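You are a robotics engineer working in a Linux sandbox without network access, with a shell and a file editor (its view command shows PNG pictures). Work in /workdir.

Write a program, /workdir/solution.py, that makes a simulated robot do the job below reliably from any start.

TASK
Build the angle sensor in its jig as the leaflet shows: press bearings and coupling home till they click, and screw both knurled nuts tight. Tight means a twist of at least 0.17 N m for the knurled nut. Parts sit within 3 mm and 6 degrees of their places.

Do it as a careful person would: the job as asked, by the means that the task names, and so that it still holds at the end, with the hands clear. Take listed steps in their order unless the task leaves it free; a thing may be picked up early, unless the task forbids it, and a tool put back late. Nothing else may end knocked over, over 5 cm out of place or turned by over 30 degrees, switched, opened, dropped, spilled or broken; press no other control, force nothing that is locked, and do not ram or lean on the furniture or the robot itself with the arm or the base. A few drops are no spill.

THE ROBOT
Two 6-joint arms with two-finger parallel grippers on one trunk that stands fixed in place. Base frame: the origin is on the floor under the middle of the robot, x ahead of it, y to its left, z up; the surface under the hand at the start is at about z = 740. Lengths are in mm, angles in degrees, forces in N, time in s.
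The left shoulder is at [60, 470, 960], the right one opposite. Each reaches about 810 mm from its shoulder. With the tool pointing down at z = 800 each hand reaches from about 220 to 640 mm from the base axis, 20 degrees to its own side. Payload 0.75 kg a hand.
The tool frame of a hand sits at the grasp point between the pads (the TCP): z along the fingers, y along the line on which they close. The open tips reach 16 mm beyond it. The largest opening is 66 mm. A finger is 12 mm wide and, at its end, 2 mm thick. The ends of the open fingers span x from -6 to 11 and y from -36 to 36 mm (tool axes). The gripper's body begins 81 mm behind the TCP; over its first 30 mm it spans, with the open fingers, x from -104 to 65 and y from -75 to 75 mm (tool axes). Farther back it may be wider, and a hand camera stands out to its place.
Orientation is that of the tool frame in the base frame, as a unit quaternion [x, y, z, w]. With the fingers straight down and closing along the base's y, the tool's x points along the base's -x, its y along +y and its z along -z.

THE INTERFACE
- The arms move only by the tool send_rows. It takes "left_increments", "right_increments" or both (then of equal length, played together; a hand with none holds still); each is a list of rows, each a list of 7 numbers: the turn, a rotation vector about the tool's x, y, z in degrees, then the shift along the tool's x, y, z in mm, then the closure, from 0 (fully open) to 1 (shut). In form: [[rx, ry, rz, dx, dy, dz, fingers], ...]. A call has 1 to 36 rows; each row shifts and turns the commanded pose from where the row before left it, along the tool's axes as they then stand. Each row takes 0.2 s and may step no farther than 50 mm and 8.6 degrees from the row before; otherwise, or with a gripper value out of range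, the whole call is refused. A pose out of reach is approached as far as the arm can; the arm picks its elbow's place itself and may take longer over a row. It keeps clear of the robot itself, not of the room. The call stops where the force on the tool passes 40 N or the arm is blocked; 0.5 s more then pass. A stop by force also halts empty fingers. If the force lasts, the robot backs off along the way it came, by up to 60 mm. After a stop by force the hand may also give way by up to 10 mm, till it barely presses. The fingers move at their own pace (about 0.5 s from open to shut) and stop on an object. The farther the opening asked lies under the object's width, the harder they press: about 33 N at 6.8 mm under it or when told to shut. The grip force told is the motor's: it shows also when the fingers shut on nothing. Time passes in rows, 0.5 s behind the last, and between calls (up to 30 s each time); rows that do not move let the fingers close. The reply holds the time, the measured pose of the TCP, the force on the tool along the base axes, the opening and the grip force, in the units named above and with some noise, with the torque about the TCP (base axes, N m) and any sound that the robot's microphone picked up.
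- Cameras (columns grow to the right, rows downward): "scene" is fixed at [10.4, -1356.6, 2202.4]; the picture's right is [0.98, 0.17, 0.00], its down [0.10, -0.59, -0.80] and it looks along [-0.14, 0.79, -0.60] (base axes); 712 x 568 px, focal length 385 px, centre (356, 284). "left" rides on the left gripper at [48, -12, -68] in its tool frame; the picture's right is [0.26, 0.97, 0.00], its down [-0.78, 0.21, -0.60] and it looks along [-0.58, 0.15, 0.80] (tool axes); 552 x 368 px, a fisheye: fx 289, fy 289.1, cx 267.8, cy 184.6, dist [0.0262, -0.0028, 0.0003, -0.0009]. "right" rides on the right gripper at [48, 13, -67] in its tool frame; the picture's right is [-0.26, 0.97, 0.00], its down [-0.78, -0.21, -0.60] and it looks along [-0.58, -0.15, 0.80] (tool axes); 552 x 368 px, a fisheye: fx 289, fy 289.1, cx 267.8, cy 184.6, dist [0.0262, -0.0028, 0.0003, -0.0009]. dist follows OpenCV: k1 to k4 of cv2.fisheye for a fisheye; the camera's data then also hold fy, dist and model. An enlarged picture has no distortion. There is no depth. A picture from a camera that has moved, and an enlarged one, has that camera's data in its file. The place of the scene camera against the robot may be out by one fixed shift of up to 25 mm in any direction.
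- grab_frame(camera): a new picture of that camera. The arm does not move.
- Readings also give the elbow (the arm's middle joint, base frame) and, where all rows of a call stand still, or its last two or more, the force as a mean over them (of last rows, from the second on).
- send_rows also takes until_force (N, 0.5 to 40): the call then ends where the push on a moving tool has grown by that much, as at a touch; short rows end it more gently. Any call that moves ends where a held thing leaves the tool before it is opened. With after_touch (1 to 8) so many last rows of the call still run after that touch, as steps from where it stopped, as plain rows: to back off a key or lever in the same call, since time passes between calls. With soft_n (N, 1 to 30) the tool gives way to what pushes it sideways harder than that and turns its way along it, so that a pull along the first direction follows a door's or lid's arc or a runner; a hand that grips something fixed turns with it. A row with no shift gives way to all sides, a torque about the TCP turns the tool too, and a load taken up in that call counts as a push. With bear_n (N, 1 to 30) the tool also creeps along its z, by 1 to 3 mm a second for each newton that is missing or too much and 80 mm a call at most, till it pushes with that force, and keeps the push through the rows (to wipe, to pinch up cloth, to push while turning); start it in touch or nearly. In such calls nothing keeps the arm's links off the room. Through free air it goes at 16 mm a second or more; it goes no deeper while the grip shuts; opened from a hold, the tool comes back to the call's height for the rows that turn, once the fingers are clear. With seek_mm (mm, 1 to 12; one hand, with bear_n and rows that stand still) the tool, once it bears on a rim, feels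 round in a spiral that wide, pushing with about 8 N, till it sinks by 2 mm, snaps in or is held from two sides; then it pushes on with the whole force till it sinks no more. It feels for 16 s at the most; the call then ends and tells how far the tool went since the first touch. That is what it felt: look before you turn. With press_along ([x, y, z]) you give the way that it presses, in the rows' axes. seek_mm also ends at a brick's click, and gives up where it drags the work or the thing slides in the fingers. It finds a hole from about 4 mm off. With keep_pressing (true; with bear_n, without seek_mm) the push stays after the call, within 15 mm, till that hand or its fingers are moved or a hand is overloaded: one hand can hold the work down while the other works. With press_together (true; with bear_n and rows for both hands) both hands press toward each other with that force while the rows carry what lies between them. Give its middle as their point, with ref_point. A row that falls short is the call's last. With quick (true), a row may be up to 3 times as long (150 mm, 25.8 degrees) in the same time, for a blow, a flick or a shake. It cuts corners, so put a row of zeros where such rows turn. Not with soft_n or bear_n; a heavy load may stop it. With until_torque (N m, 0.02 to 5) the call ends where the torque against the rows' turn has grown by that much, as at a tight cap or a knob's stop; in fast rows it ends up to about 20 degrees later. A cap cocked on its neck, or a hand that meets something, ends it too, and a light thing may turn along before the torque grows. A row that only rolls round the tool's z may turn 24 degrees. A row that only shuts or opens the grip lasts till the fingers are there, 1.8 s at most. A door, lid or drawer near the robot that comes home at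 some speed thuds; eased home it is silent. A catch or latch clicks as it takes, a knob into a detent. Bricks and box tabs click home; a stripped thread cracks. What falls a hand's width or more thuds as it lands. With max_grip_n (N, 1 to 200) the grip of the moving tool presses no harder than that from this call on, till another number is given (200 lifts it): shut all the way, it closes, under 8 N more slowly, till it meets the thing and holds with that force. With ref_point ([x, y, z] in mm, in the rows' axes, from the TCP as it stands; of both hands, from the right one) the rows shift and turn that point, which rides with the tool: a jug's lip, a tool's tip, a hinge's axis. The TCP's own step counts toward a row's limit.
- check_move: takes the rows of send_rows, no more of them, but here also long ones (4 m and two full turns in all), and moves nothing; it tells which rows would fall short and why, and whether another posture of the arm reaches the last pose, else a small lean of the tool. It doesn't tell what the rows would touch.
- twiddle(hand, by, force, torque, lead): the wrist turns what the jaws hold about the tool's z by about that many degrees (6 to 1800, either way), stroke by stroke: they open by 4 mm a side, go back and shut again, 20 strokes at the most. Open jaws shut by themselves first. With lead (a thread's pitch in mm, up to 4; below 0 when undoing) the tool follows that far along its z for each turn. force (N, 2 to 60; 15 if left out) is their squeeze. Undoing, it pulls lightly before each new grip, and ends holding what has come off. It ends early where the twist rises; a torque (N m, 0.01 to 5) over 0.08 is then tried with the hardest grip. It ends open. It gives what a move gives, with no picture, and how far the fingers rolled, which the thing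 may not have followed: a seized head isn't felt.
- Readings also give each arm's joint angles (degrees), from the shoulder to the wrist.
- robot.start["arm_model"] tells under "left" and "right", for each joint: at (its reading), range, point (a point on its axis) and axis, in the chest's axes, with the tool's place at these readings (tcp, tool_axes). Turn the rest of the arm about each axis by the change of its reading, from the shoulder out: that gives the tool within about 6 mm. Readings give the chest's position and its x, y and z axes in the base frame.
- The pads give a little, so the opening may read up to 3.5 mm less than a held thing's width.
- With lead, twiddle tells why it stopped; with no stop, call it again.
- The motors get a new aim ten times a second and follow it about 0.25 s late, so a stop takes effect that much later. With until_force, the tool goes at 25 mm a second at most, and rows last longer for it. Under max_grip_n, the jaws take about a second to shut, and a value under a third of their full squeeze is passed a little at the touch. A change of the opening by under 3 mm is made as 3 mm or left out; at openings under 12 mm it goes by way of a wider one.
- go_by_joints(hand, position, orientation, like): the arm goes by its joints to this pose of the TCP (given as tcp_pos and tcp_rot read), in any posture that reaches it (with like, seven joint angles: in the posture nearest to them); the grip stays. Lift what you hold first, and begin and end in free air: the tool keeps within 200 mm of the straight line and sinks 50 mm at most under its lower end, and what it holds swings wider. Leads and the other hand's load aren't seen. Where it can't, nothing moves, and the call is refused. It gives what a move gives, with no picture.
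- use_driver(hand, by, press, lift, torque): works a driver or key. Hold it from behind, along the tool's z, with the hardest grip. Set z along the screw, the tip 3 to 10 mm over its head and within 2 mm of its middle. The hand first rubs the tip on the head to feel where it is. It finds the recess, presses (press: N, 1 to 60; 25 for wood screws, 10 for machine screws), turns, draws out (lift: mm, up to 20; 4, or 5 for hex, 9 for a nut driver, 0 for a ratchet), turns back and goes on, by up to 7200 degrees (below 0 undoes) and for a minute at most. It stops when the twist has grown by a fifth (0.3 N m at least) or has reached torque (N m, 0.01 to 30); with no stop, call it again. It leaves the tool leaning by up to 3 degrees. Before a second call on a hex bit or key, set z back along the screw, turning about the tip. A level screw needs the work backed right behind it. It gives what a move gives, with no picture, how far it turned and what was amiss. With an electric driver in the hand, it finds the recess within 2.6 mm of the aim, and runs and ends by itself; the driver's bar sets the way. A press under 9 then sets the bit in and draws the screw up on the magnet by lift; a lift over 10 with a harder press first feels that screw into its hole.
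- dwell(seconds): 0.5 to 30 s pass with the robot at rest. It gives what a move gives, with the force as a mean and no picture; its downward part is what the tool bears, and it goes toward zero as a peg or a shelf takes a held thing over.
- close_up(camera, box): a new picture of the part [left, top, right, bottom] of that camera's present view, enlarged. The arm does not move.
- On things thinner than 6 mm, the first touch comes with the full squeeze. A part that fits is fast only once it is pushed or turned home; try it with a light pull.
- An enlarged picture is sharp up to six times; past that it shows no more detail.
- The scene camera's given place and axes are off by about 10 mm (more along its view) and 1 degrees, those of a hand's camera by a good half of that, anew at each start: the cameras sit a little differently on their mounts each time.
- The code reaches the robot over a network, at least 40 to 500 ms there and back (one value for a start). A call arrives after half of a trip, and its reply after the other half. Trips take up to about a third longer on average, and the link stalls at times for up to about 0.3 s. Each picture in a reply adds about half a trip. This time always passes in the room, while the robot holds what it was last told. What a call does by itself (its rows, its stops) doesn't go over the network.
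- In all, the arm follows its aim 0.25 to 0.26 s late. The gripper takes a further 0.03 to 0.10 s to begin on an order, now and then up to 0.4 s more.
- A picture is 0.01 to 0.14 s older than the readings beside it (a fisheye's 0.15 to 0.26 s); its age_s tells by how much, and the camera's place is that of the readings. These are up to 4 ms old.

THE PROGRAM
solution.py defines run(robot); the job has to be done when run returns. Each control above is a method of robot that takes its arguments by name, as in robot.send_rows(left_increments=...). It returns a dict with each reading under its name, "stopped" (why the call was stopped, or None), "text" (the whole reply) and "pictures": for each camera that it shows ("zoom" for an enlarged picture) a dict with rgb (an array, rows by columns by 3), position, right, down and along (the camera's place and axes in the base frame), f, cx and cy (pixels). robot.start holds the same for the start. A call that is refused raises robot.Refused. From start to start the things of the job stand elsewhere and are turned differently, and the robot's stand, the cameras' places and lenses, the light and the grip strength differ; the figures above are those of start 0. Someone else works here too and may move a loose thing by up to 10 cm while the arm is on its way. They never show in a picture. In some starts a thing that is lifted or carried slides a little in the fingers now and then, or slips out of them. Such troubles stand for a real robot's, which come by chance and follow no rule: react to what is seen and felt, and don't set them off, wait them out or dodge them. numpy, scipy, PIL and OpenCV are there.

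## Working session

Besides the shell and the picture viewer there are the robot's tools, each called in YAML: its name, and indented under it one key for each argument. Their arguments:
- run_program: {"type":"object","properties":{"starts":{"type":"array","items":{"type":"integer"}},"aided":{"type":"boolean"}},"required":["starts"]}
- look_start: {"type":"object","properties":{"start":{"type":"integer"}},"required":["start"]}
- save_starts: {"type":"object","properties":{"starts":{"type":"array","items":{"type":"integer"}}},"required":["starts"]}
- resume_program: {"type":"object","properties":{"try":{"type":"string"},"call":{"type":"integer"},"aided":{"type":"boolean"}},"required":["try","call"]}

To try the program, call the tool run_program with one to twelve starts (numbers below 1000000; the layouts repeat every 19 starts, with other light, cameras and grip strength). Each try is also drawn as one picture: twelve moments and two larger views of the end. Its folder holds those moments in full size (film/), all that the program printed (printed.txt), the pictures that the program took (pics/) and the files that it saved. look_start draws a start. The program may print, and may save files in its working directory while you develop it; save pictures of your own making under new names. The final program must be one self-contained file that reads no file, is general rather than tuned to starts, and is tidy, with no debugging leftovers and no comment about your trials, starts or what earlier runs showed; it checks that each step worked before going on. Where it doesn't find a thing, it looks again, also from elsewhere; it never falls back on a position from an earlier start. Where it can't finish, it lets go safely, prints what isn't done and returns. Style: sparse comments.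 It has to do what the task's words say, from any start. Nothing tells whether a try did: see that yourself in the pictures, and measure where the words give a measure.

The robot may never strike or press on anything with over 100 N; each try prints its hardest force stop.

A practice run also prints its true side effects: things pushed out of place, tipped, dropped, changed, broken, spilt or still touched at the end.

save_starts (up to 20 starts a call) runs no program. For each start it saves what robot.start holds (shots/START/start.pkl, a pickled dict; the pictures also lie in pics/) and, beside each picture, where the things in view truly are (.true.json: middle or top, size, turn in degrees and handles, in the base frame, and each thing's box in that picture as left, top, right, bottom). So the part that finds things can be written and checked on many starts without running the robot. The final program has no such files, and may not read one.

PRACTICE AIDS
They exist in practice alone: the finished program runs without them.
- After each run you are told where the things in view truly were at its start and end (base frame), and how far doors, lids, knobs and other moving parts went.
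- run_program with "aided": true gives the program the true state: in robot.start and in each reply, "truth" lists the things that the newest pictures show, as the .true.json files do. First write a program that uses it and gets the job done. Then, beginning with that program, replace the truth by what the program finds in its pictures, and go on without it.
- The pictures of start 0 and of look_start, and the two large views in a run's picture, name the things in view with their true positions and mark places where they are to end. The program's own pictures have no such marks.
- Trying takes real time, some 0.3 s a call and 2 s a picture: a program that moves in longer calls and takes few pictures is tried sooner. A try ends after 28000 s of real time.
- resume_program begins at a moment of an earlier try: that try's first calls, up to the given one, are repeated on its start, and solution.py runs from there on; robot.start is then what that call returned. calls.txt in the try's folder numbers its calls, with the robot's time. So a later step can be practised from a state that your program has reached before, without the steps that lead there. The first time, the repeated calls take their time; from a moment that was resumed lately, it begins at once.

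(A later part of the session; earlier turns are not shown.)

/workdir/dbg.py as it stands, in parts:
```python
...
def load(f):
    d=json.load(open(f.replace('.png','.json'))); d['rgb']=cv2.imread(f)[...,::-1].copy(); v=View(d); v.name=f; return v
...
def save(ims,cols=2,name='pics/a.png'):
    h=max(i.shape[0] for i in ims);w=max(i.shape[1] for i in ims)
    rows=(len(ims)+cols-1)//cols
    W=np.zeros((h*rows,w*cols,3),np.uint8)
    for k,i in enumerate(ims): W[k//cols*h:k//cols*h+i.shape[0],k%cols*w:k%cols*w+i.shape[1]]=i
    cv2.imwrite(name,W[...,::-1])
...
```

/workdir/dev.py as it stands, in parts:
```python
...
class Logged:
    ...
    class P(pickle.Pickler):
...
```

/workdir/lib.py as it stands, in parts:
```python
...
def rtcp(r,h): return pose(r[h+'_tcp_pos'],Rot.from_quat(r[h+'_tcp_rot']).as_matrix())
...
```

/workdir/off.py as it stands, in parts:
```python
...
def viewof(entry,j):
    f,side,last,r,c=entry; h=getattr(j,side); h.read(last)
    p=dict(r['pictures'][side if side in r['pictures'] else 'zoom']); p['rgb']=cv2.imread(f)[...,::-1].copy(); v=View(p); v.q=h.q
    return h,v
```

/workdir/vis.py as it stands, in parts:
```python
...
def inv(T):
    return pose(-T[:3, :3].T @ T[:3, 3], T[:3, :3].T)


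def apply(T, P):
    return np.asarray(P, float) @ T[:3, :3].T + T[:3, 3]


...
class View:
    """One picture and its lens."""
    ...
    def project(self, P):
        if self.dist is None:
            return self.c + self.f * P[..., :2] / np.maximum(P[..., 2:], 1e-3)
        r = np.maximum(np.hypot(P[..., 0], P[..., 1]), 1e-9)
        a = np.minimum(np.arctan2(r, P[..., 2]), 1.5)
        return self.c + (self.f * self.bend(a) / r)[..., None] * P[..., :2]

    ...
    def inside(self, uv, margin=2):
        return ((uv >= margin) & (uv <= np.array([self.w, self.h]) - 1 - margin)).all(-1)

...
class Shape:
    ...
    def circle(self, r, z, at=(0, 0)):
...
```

View /workdir/runs/042_start8/film.png

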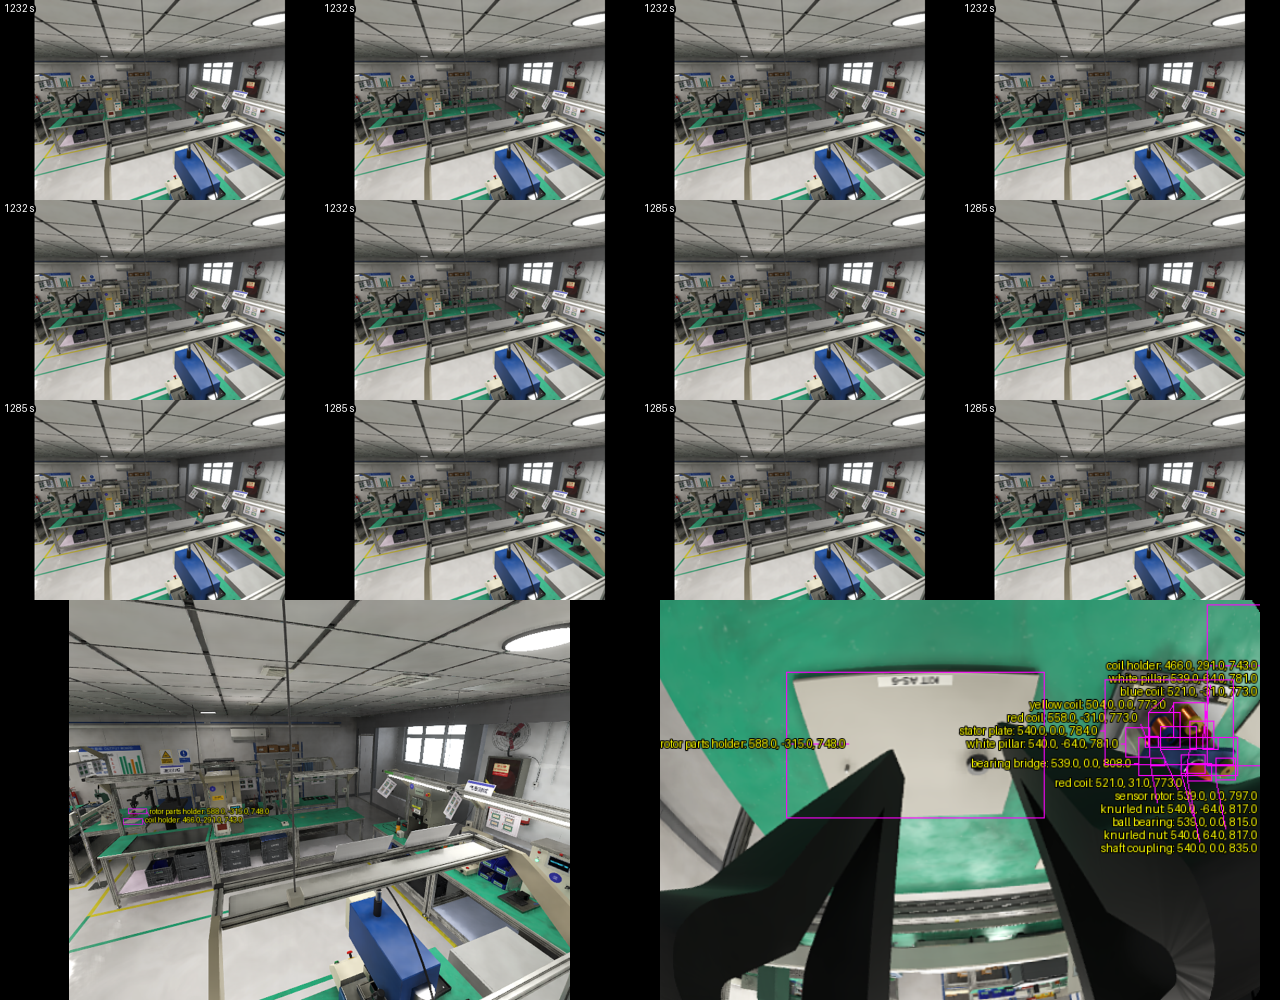

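```bash
cd /workdir; python3 - <<'E'
from lib import *
import json
# crops round the left gripper in all start scene pictures
ims=[]
for s in range(19):
    r=pickle.load(open('shots/%d/start.pkl'%s,'rb')); v=View(r['pictures']['scene'])
    for h in 'left','right':
        T=rtcp(r,h); P=apply(inv(v.read),apply(T,(0,0,-90))); uv=v.project(P[None])[0]
        if P[2]>0 and v.inside(uv[None],20)[0]: ims.append((v.f/P[2],s,h,v,T,uv))
ims.sort(key=lambda x:-x[0]); out=[]
for k,s,h,v,T,uv in ims[:8]:
    R=int(170*k); x,y=uv.astype(int); M=np.array([[200/R,0,200-x*200/R],[0,200/R,200-y*200/R]]); im=cv2.warpAffine(v.rgb,M,(400,400),flags=cv2.INTER_CUBIC)
    for p,c in (((-104,0,-81),(255,0,0)),((-104,0,-111),(255,0,0)),((65,0,-81),(0,255,0)),((0,0,0),(255,255,0))):
        u=v.project(apply(inv(v.read),apply(T,p))[None])[0]; u=M@[*u,1]; cv2.circle(im,tuple(u.astype(int).tolist()),3,c,-1)
    cv2.putText(im,'%d %s'%(s,h),(4,14),0,.5,(255,255,255)); out.append(im)
save(out,4)
E
```

```text
(no output)
```

View /workdir/pics/a.png

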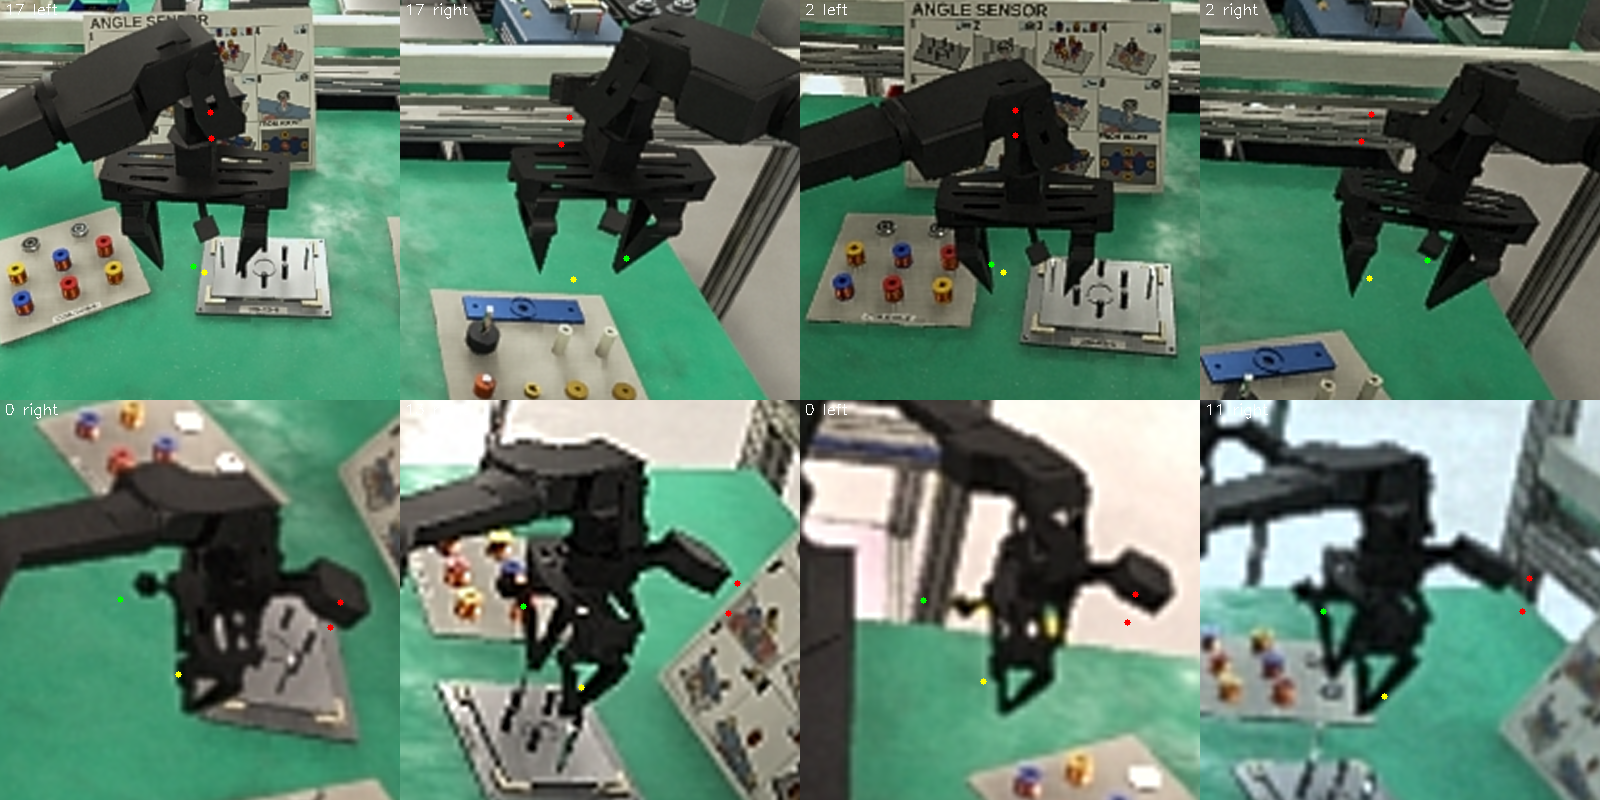

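```bash
cd /workdir && wc -l *.py && cat mk.sh && cat e.py && cat es.py && cat hand.py
```

```text
    16 aimchk.py
   139 arm.py
    31 c3.py
    17 cp.py
    48 dbg.py
    44 dev.py
     6 e.py
    11 e1.py
    12 e2.py
    10 e3.py
    17 e4.py
     9 e5.py
    13 e6.py
    14 e7.py
    20 e8.py
    14 e9.py
    13 ec.py
     4 ed.py
    24 es.py
    25 ev1.py
    27 ev2.py
    44 exlib.py
   223 hand.py
    23 k1.py
     7 k2.py
    13 k3.py
     9 k4.py
    35 kin.py
    18 lay.py
    45 lib.py
    16 mont.py
     8 mv.py
    20 off.py
    11 p1.py
    20 p2.py
    83 parts.py
    47 plan.py
     6 q1.py
    26 q2.py
     6 q3.py
    23 q4.py
     8 q5.py
    20 q6.py
    20 q7.py
    12 q8.py
     4 sh.py
    17 slips.py
  1445 solution.py
    20 st.py
    34 t1.py
    21 t2.py
    24 t3.py
    23 t9.py
   627 task.py
   342 vis.py
    14 x.py
  3828 total
cat vis.py parts.py arm.py hand.py plan.py dev.py x.py task.py $1 > solution.py
@logged
def run(robot):
    j = Job(robot)
    j.begin()
    print([p.colour for p in j.parts]); keep(robot, j, 's0')
    go(robot, j)
RATE = 0.3
_transport = Job.transport
def transport(self, hand, part, goal):
    first = not getattr(part, 'tried', False); part.tried = True
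    if not first or RNG.random() > RATE * (2 if part.kind in ('rotor', 'nut', 'coupling', 'pillar', 'collar', 'bridge') else 0.7):
        return _transport(self, hand, part, goal)
    def follow(path, learn=0.5, closures=None):
        k = int(RNG.integers(2, max(3, len(path) * 0.8))); path = path[:k + 3]
        print('SABOTAGE', part.kind, k, hand.tool_at(path[k])[:3, 3])
        Hand.follow(hand, path, 0, [hand.closure] * k + [hand.closure_for(part.width + 12)] * (len(path) - k))
    hand.follow = follow
    try: _transport(self, hand, part, goal)
    finally: del hand.follow
    hand.grip(-9)
    raise Trouble('sabotage')
Job.transport = transport
@logged
def run(robot):
    global RNG
    RNG = np.random.default_rng(int(abs(robot.start['left_tcp_pos'][0] * 1000 + robot.start['right_tcp_pos'][1] * 77)))
    j = Job(robot)
    j.begin()
    print([p.colour for p in j.parts]); keep(robot, j, 's0')
    go(robot, j)
def hull_points(corners, spacing):
    """Points spread over the surface of a convex body."""
    corners, points = np.array(corners, float), []
    for a, b, c in corners[ConvexHull(corners).simplices]:
        n = int(max(np.linalg.norm(b - a), np.linalg.norm(c - a)) / spacing * 2) + 1
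        points += [a + ((b - a) * i + (c - a) * j) / n for i in range(n + 1) for j in range(n + 1 - i)]
    points = np.r_[corners, points]
    return points[np.unique(np.rint(points / spacing), axis=0, return_index=True)[1]]


FINGER_POINTS = np.r_[
    hull_points([(x, y, z) for z, xs, ys in ((16, (-1.4, 8.5), (0, 2)), (-14, (-12, 17), (3, 15)))
                 for x in xs for y in ys], 2.2),
    hull_points([(x, y, z) for z, xs, ys in ((-14, (-12, 17), (3, 15)), (-48, (-28, 30), (6, 25)),
                                             (-73, (-20, 20), (6, 30))) for x in xs for y in ys], 5)]
BODY_POINTS = np.r_[hull_points(lattice((-20, 18), (-75, 75), (-73, -100)), 9),
                    hull_points(lattice((18, 64), (-26, 26), (-56, -100)), 6)]


def hand_points(gap):
    finger = FINGER_POINTS + [0, gap / 2, 0]
    return np.r_[finger, finger * [1, -1, 1], BODY_POINTS]


def clearance(points, things):
    return min([99] + [shape.distance(apply(inv(T), points)) for shape, T in things])


class Hand(Arm):
    """An arm with its camera. It learns how its readings err from the fixtures that it sees."""
    DOUBT = [1.5, 0.7, 0.7, 3.5, 1.5, 3] + [0.7, 0.7, 0.7, 0.25, 0.25, 0.2]
    DRIFT = np.array([0.35, 0.35, 0.35, 0.15, 0.15, 0.15])
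    PLACE = np.array([30, 30, 3, 0.4, 0.4, 10])

    def __init__(self, robot, side, tray):
        super().__init__(robot, side)
        self.tray, self.sign = tray, 1 if side == 'left' else -1
        self.slots, self.places = {tray: slice(18, 24), 'plate': slice(24, 30)}, {}
        self.x, self.cov = np.zeros(30), np.diag(np.r_[self.DOUBT, self.DRIFT, self.PLACE, self.PLACE] ** 2)
        self.mount = inv(self.tcp) @ View(robot.start['pictures'][side]).read
        self.in_camera, self.last_look, self.load = inv(self.mount), self.tcp, None

    def tool_at(self, q, x=None):
        x = self.x if x is None else x
        return self.chain.fk(q + np.radians(x[:6])) @ twist(x[6:12] + x[12:18])

    @property
    def tool(self):
        return self.tool_at(self.q)

    def joints_for(self, T, seed=None):
        offset = np.radians(self.x[:6])
        seed = self.q if seed is None else seed
        return self.chain.ik(T @ inv(twist(self.x[6:12] + self.x[12:18])), seed + offset) - offset

    def posture(self, T):
        """Joint angles for a pose, elbow up and wrist bent down, and how comfortable they are (under 0: not)."""
        shoulder, wrist = self.chain.points[1], apply(T, (0, 0, -200))
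        way = wrist - shoulder
        reach = np.linalg.norm(way)
        if reach > 600:
            return None, (585 - reach) / 2
        q = np.array([-self.sign * np.arctan2(way[1], way[0]), 0.4, 1.5, 0, 1, 0])
        for _ in range(6):
            _, J, P = self.chain.links(q)
            q[:3] += np.linalg.solve(np.cross(J[3:, :3].T, P[4] - P[:3]).T, wrist - P[4]).clip(-0.6, 0.6)
        F, J, P = self.chain.links(q)
        fore, across = (P[4] - P[3]) / np.linalg.norm(P[4] - P[3]), J[3:, 4]
        bend = np.cross(fore, T[:3, 2])
        q[3] = np.arctan2(np.cross(across, bend) @ J[3:, 3], across @ bend)
        q[4] = np.arccos(fore @ T[:3, 2])
        F, J, _ = self.chain.links(q)
        q[5] = rotvec(T[:3, :3] @ F[:3, :3].T) @ J[3:, 5]
        q = self.joints_for(T, q)
        room = np.degrees(np.minimum(q - self.chain.range[:, 0], self.chain.range[:, 1] - q)).min() - 6
        return q, min((585 - reach) / 2, np.degrees(q[4]) - 18, room, 125 - abs(np.degrees(q[3])))

    def line(self, T, step=25.0, turn=6.0, start=None):
        path = [self.q if start is None else start]
        for U in between(self.tool_at(path[0]), T, step, turn):
            path.append(self.joints_for(U, path[-1]))
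        return path[1:]

    def move(self, T, step=25.0, learn=0.5):
        self.follow(self.line(T, step), learn)

    def travel(self, T, height):
        """Rises to a height, swings over by the joints, and comes down to T."""
        here, over = self.tool, T.copy()
        here[2, 3], over[2, 3] = max(here[2, 3], height), max(T[2, 3], height)
        path = self.line(here)
        start, end = path[-1], self.joints_for(over, self.posture(T)[0])
        n = int(max(np.abs(end - start).max() / 0.1, np.linalg.norm((over - here)[:3, 3]) / 35)) + 1
        for t in np.arange(1, n + 1) / n:
            q = start + t * (end - start)
            U = self.tool_at(q)
            U[2, 3] = max(U[2, 3], height)
            path.append(self.joints_for(U, q))
        self.follow(path + self.line(T, 20, start=end))

    def settle(self, T, across=0.6, along=1.0, tries=6, point=(0, 0, 0)):
        """Nudges a point of the tool to where T puts it."""
        for _ in range(tries):
            miss = apply(self.tool, point) - apply(T, point)
            if np.hypot(*miss[:2]) < across and abs(miss[2]) < along:
                return True
            self.move(T)
        return False

    def closure_for(self, gap):
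        return float(np.clip((65.9 - gap) / 66.7, 0, 1))

    def grip(self, gap):
        self.send([self.relax()] * 4, [self.closure_for(gap)] * 4)

    def snap(self):
        self.read(self.robot.dwell(seconds=0.5))
        view = View(self.robot.grab_frame(camera=self.side)['pictures'][self.side])
        view.q = self.q
        return view

    def blockers(self, load=True):
        own = fingers(self.gap) + ([self.load] if load and self.load else [])
        return [(shape, self.in_camera @ T) for shape, T in own]

    def find_mount(self, view):
        """Finds where the camera truly sits, from the picture of the open fingers."""
        things, T = fingers(self.gap), inv(self.mount)
        shifts = lattice(np.arange(-14, 14.1, 0.8), np.arange(-14, 14.1, 0.8), np.arange(-21, 22, 3))
        guesses = search(view, things, T, np.tile(np.eye(3), (len(shifts), 1, 1)), shifts, count=150)
        fits = [fit([view], things, G, [8, 8, 8, 0.7, 0.7, 0.7], self.mount[:3, 3], reach=10, prior=T) for G in guesses]
        self.in_camera, share, _ = max(fits, key=lambda f: f[1])
        return share

    def world_in(self, view):
        return self.in_camera @ inv(self.tool_at(view.q))

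    def place(self, name, x=None):
        return self.places[name] @ twist((self.x if x is None else x)[self.slots[name]])

    def scan(self, view, name, things, middle, span):
        """Searches a picture for a fixture that stands anywhere near middle."""
        T = self.world_in(view) @ pose(middle)
        grid = lattice(np.arange(-span[0], span[0] + 1, 7), np.arange(-span[1], span[1] + 1, 7), np.arange(-180, 180, 5))
        turns = T[:3, :3] @ Rot.from_euler('z', grid[:, 2:], degrees=True).as_matrix() @ T[:3, :3].T
        shifts = apply(T, grid * [1, 1, 0]) - turns @ T[:3, 3]
        fits = [fit([view], things, G, [10, 10, 10, 3, 3, 5], blockers=self.blockers(), reach=10)
                for G in search(view.halved(), things, T, turns, shifts, keep=8, count=200)]
        T, share, _ = max(fits, key=lambda f: f[1])
        if share < 0.45:
            return False
        W, slot = inv(self.world_in(view)) @ T, self.slots[name]
        yaw = np.degrees(np.arctan2(W[1, 0], W[0, 0]))
        if name == 'plate' and abs(yaw) > 90:
            T, yaw = T @ yawed((0, 0, 0), 180), yaw + 180
        self.places[name] = yawed((W[0, 3], W[1, 3], middle[2]), yaw)
        self.x[slot], self.cov[slot], self.cov[:, slot] = 0, 0, 0
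        self.cov[slot, slot] = np.diag(self.PLACE ** 2)
        return self.sight([view], name, things, T) > 0

    def sight(self, views, name, things, guess=None, hiding=()):
        """Corrects the arm's model and a fixture's place from pictures. Gives the share of edges found, or 0."""
        q, here = views[0].q, self.chain.fk(views[0].q)
        keep = np.ones(30)
        keep[12:18] = np.exp(-np.linalg.norm(untwist(inv(self.last_look) @ here) * [1, 1, 1, 3, 3, 3]) / 100 - 0.02)
        self.x, self.cov, self.last_look = self.x * keep, self.cov * np.outer(keep, keep), here
        self.cov[12:18, 12:18] += np.diag(self.DRIFT ** 2 * (1 - keep[12:18] ** 2))

        def expect(x):
            return self.in_camera @ inv(self.tool_at(q, x)) @ self.place(name, x)

        prior = expect(self.x)
        J = np.array([untwist(inv(prior) @ expect(self.x + step)) * 100 for step in np.eye(30) / 100]).T
        S = J @ self.cov @ J.T
        blockers = self.blockers() + [(shape, prior @ B) for shape, B in hiding]
        guesses = [prior if guess is None else guess]
        if guess is None and np.trace(S[:3, :3]) > 4:
            guesses += swing(views[0], things, prior, blockers, 40, 3)
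        T, share, left = max((fit(views, things, G, S, blockers=blockers, reach=6, prior=prior) for G in guesses),
                             key=lambda f: f[1])
        change = untwist(inv(prior) @ T)
        odd = change @ np.linalg.solve(S, change)
        print('  sight %s share %.2f odd %.1f' % (name, share, odd), change, np.sqrt(np.diag(left)))  # DEV
        self.robot.note(things=things, T=T, blockers=blockers)  # DEV
        if share < 0.4 or odd > 60:
            return 0
        gain = self.cov @ J.T @ np.linalg.inv(S)
        self.x = self.x + gain @ change
        self.cov = self.cov - gain @ (S - left) @ gain.T
        return share

    def loosen(self, name, shift, turn):
        """Allows for a fixture having been nudged."""
        slot = self.slots[name]
        self.cov[slot, slot] += np.diag(np.array([shift, shift, 0, 0, 0, turn]) ** 2.0)

    def see(self, view, shape, T, spread, others=(), reach=8):
        """Refines a thing's pose in the room. Gives the pose and the share of its edges that were found."""
        W, things = self.world_in(view), [(shape, np.eye(4))]
        blockers = self.blockers() + [(s, W @ B) for s, B in others]
        axes = np.kron(np.eye(2), T[:3, :3])
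        found, share, left = fit([view], things, W @ T, axes.T @ np.diag(np.square(spread)) @ axes, blockers=blockers, reach=reach)
        self.robot.note(things=things, T=found, blockers=blockers)  # DEV
        print('  see share %.2f' % share, untwist(inv(W @ T) @ found), np.sqrt(np.diag(left)))  # DEV
        return inv(W) @ found, share

    def see_load(self, view):
        """Refines how the load sits in the fingers, which it may have slid in. Gives the share of edges found."""
        (shape, held), blockers = self.load, self.blockers(False)
        things, T, centre = [(shape, np.eye(4))], self.in_camera @ held, apply(inv(held), CORNER)
        found, share, left = fit([view], things, T, [1.5, 1.5, 1.5, 4, 4, 2], centre, blockers)
        if share < 0.5:
            slides = lattice(np.arange(-12, 12.1, 1.5), [0], np.arange(-12, 15.1, 1.5), [0], np.arange(-28, 29, 4), [0])
            moves = self.in_camera @ np.array([twist(x, CORNER) for x in slides]) @ inv(self.in_camera)
            for G in search(view, things, T, moves[:, :3, :3], moves[:, :3, 3], blockers, 5, 150):
                other = fit([view], things, G, [1.5, 1.5, 1.5, 4, 4, 3], centre, blockers, 6)
                if other[1] > share + 0.03:
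                    found, share, left = other
        self.robot.note(things=things, T=found, blockers=blockers)  # DEV
        print('  load share %.2f' % share, untwist(inv(T) @ found), np.sqrt(np.diag(left)))  # DEV
        if share > 0.3:
            self.load = shape, inv(self.in_camera) @ found
        return share
```

```bash
cd /workdir && cat arm.py && cat parts.py
```

```text
class Trouble(Exception):
    """A step did not work and can be tried again."""


class Lost(Exception):
    """The job cannot go on."""


def tool_pose(p, heading, tilt):
    """The tool leaning by tilt from straight down, its fingers pointing toward heading."""
    return pose(p, rot([0, 0, np.radians(heading)]) @ np.diag([-1.0, 1, -1]) @ rot([0, -np.radians(tilt), 0]))


def between(A, B, step=30.0, turn=6.0):
    """Evenly spaced poses on the straight way from A (left out) to B."""
    shift, spin = B[:3, 3] - A[:3, 3], rotvec(B[:3, :3] @ A[:3, :3].T)
    n = max(1, int(np.ceil(max(np.linalg.norm(shift) / step, np.degrees(np.linalg.norm(spin)) / turn))))
    return [pose(A[:3, 3] + shift * t, rot(spin * t) @ A[:3, :3]) for t in np.arange(1, n + 1) / n]


class Chain:
    """Kinematics of one arm in the base frame."""
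    USED = [0, 1, 3, 4, 5, 6]
    STIFFNESS = np.array([155, 300, 300, 40, 155, 40]) * 1000.0

    def __init__(self, start, side):
        model = start['arm_model'][side]
        chest = pose(start['chest position'], Rot.from_matrix(np.array(start['chest axes']).T).as_matrix())
        self.rest, self.range = np.radians(model['at'])[self.USED], np.radians(model['range'])[self.USED]
        self.points = apply(chest, model['point'])[self.USED]
        axes = (np.array(model['axis']) @ chest[:3, :3].T)[self.USED]
        self.axes = axes / np.linalg.norm(axes, axis=1)[:, None]
        self.tip = chest @ pose(model['tcp'], Rot.from_matrix(np.array(model['tool_axes']).T).as_matrix())

    def links(self, q):
        """Tool pose, Jacobian and joint places."""
        T, P, A = np.eye(4), np.zeros((6, 3)), np.zeros((6, 3))
        for i, (p, a, d) in enumerate(zip(self.points, self.axes, q - self.rest)):
            P[i], A[i], R = apply(T, p), T[:3, :3] @ a, rot(a * d)
            T = T @ pose(p - R @ p, R)
        T = T @ self.tip
        return T, np.vstack([np.cross(A, T[:3, 3] - P).T, A.T]), P

    def fk(self, q):
        return self.links(q)[0]

    def ik(self, T, q):
        q, scale = np.array(q, float), np.array([1, 1, 1, 200, 200, 200])
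        for _ in range(40):
            F, J, _ = self.links(q)
            miss = scale * np.r_[T[:3, 3] - F[:3, 3], rotvec(T[:3, :3] @ F[:3, :3].T)]
            if np.abs(miss).max() < 1e-3:
                break
            J = J * scale[:, None]
            step = np.linalg.solve(J.T @ J + np.eye(6), J.T @ miss)
            q += step * min(1, 0.4 / np.abs(step).max())
        return q

    def play(self, q):
        """How far each joint's aim has to lie off the joint before it moves down or up."""
        T, _, P = self.links(q)
        elbow, wrist, tip = (np.hypot(*(p - P[1])[:2]) / 1000 for p in (P[2], P[4], T[:3, 3]))
        upper, fore, hand = elbow + wrist + tip / 2, wrist + tip / 2 - 1.5 * elbow, tip - wrist
        low = [-0.17, -0.723 - 2.027 * upper, -0.213 - 1.091 * fore, -0.205, -0.224 - 1.432 * hand, -0.018]
        high = [0.148, 0.212 - 0.582 * upper, 0.842 - 1.706 * fore, 0.053, 0.13 - 1.432 * hand, 0.225]
        return np.radians(low), np.radians(high)


class Arm:
    """One soft arm: keeps track of its aim and leads its joints through their friction."""

    def __init__(self, robot, side):
        self.robot, self.side, self.chain = robot, side, Chain(robot.start, side)
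        self.closure, self.aim, self.bias, self.clicked = 0.0, None, np.zeros(6), False
        self.read(robot.start)

    def read(self, reply):
        self.reply, side = reply, self.side
        self.tcp = pose(reply[side + '_tcp_pos'], Rot.from_quat(reply[side + '_tcp_rot']).as_matrix())
        self.q = self.chain.ik(self.tcp, np.radians(reply[side + '_joint angles'])[Chain.USED])
        self.gap = reply[side + '_grip_width']
        self.force = np.array(reply.get(side + '_mean force', reply[side + '_contact_force']))
        self.torque = np.array(reply[side + '_torque'])
        self.clicked |= 'snap' in reply['text']

    def jump(self, T):
        """Goes to a pose through free air, which also makes the aim known."""
        self.read(self.robot.go_by_joints(hand=self.side, position=T[:3, 3].tolist(),
                                          orientation=Rot.from_matrix(T[:3, :3]).as_quat().tolist()))
        self.aim, self.bias = self.chain.ik(T, self.q), np.zeros(6)

    def send(self, aims, closures=None):
        rows, T = [], self.chain.fk(self.aim)
        for aim, closure in zip(aims, closures or [self.closure] * len(aims)):
            for U in between(T, self.chain.fk(aim), 48, 8.4):
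                D, T = inv(T) @ U, U
                rows.append(np.r_[np.degrees(rotvec(D[:3, :3])), D[:3, 3], closure].round(6).tolist())
            self.aim, self.closure = aim, closure
        for i in range(0, len(rows), 36):
            self.play_rows(rows[i:i + 36])

    def play_rows(self, rows):
        self.read(self.robot.send_rows(**{self.side + '_increments': rows}))
        if self.reply['stopped'] or 'out of reach' in self.reply['text']:
            self.aim = None
            raise Trouble(self.reply['stopped'] or 'the arm fell short')

    def regain(self):
        """After a stop: rises straight into free air and makes the aim known again."""
        self.read(self.robot.dwell(seconds=1))
        still, rise = ([0, 0, 0, *(self.tcp[2, :3] * z).tolist(), self.closure] for z in (0, 7))
        self.read(self.robot.send_rows(**{self.side + '_increments': [still] * 4 + [rise] * 9}))
        self.jump(pose((0, 0, 25) + 0.03 * (self.chain.points[1] - self.tcp[:3, 3])) @ self.tcp)

    def follow(self, path, learn=0.5, closures=None):
        """Moves through these joint angles."""
        aims, lean = [], np.zeros(6)
        for last, q in zip([self.q] + path, path):
            low, high = self.chain.play(q)
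            lean = np.clip(lean + (q - last) / np.radians(0.04), -1, 1)
            lead = self.bias + (high + low) / 2 + lean * (high - low) / 2
            aims += [q + lead] if aims else [last + lead, q + lead]
        self.send(aims + aims[-1:], closures and closures[:1] + closures + closures[-1:])
        self.bias += learn * (path[-1] - self.q).clip(-0.01, 0.01)

    def bearing_down(self, q, force, point):
        """The aim under which a point of the tool pushes straight down.

        Only the shoulder leads. The other joints just bear their load, so that they don't jerk when it gives."""
        T, J, _ = self.chain.links(q)
        push = np.array([0, 0, -force])
        bend = J.T @ np.r_[push, np.cross(T[:3, :3] @ point, push)] / Chain.STIFFNESS
        low, high = self.chain.play(q)
        lean = np.clip(bend / 0.004, -1, 1) * [0, 1, -1, -1, -1, -1]
        return q + self.bias + (high + low) / 2 + lean * (high - low) / 2 + bend

    def relax(self):
        """The aim under which no joint pulls either way."""
        return self.q + self.bias + np.mean(self.chain.play(self.q), 0)
# Heights are measured from a fixture's working face: the top of a tray or of the stator plate.
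TABLE_Z, TRAY_Z, JIG_Z, PLATE_Z = 740.0, 746.0, 748.0, 760.0
HALF_SIZE = {'coil tray': (105, 110), 'kit tray': (115, 120), 'plate': (56, 78), 'jig': (78, 100)}
POLES = [(36 * np.cos(a), 36 * np.sin(a)) for a in np.radians(np.arange(0, 360, 60))]
STUDS = [(0.0, 64.0), (0.0, -64.0)]


def finger_shape(side):
    flip = np.array([1, side, 1])
    a, b = np.array([8.49, 0.11, 16]), np.array([-1.4, 0, 15.76])
    inner, outer, back = np.array([[17.32, 4.89, -30], [17.58, 22.1, -30], [-17.63, 4.45, -30]])
    apex, thick = np.array([2.2, 1.87, -1.7]), np.array([0, 1.51, 0])
    s = Shape()
    for p, q, n in ((a, b, 14), (a, inner, 50), (a + thick, a + thick + 0.8 * (outer - a - thick), 40),
                    (b, back, 50), (apex, (-7.78, 4.59, -30), 25), (apex, (7.8, 4.68, -30), 25)):
        s.line(p * flip, q * flip, n)
    s.solid(np.array([a, b, a + thick, b + thick, inner, outer, back, back + [0, 17, 0]]) * flip)
    root = ((17.5, -36), (25, -41), (29.5, -47.6), (27, -54), (20, -58), (-27, -55), (-28, -47), (-21, -30), (16, -30))
    return s.solid(np.array([(x, y, z) for x, z in root for y in (6.5, 25)]) * flip)


FINGERS = {side: finger_shape(side) for side in (-1, 1)}


def fingers(gap):
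    return [(shape, pose((0, side * gap / 2, 0))) for side, shape in FINGERS.items()]


def slab(a, b, low, chamfer):
    s = Shape().box((-a, -b, low), (a, b, -chamfer))
    s.box((chamfer - a, chamfer - b, -chamfer), (a - chamfer, b - chamfer, 0), edges=False)
    corners = [((a - chamfer) * i, (b - chamfer) * j, 0) for i, j in ((1, 1), (1, -1), (-1, -1), (-1, 1))]
    for p, q in zip(corners, corners[1:] + corners[:1]):
        s.line(p, q, 50)
    return s


def plate_shape():
    s = slab(*HALF_SIZE['plate'], -12, 1.5)
    for at in POLES:
        s.turned([(4.86, 0), (4.86, 27.7), (3.45, 30)], at)
    for at in STUDS:
        s.turned([(2.8, 0), (2.8, 57.8), (2, 59.3)], at, rims=(0, 2))
    return s.turned([(18.95, 0), (18.95, 4)]).circle(16.14, 4)


def kit_tray_shape():
    s = slab(*HALF_SIZE['kit tray'], -6, 1).turned([(13, 0), (13, 10)], (5, 70), rims=(0,))
    for y in (-85, -30):
        s.turned([(2, 0), (2, 10)], (5, y), rims=())
    return s


def bridge_shape():
    s = Shape().box((-19.8, -78, 0), (19.8, 78, 8)).turned([(19, 8), (19, 12)]).circle(16.1, 12).circle(6.5, 8)
    for at in STUDS:
        s.circle(3.75, 8, at)
    return s


SHAPES = {
    'coil': Shape().turned([(12.95, 0), (12.95, 4), (12.5, 4), (12.5, 22), (12.95, 22), (12.95, 26)],
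                           rims=(0, 1, 4, 5)).circle(5.33, 26).circle(5.33, 0),
    'bearing': Shape().turned([(15, 0.65), (15, 8.35), (14.3, 9)]).circle(11.87, 9).circle(7.85, 9).circle(5.04, 9),
    'nut': Shape().turned([(6, 0), (6, 4), (12.6, 4), (12.6, 14)], rims=(0, 2, 3)).circle(3.2, 14),
    'collar': Shape().turned([(9, 0), (9, 10)]).circle(6.05, 10).circle(6.05, 0),
    'pillar': Shape().turned([(8, 0), (8, 42)]).circle(4.5, 42).circle(3.4, 40.8).circle(4.5, 0),
    'coupling': Shape().turned([(12, 0), (12, 19), (11, 20), (5, 20), (5, 25), (4, 26)]),
    'rotor': Shape().turned([(4.85, 0), (4.85, 10), (20.55, 10), (20.55, 28), (19.55, 29), (4.85, 29), (4.85, 68.5),
                             (3.8, 70)], rims=(2, 3, 4, 5, 6, 7)),
    'bridge': bridge_shape(),
    'plate': plate_shape(),
    'coil tray': slab(*HALF_SIZE['coil tray'], -6, 1),
    'kit tray': kit_tray_shape(),
    'jig': Shape().box((-78, -100, -20), (78, 100, -12), False).box((-64, -86, -12), (64, 86, -2), False),
    'bench': Shape().box((-2000, -2000, -50), (2000, 2000, 0), False),
}
TRAYS = {
    'coil tray': [('coil', (x, y, 0)) for x in (-58, 4) for y in (-68, 0, 68)]
    + [('bearing', (68, y, 0)) for y in (-40, 40)],
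    'kit tray': [('nut', (-65, -88, 0)), ('nut', (-65, -32, 0)), ('collar', (-65, 20, 0)), ('coupling', (-65, 78, 0)),
                 ('pillar', (5, -85, 0)), ('pillar', (5, -30, 0)), ('rotor', (5, 70, 3)), ('bridge', (75, 0, 0))],
}
```

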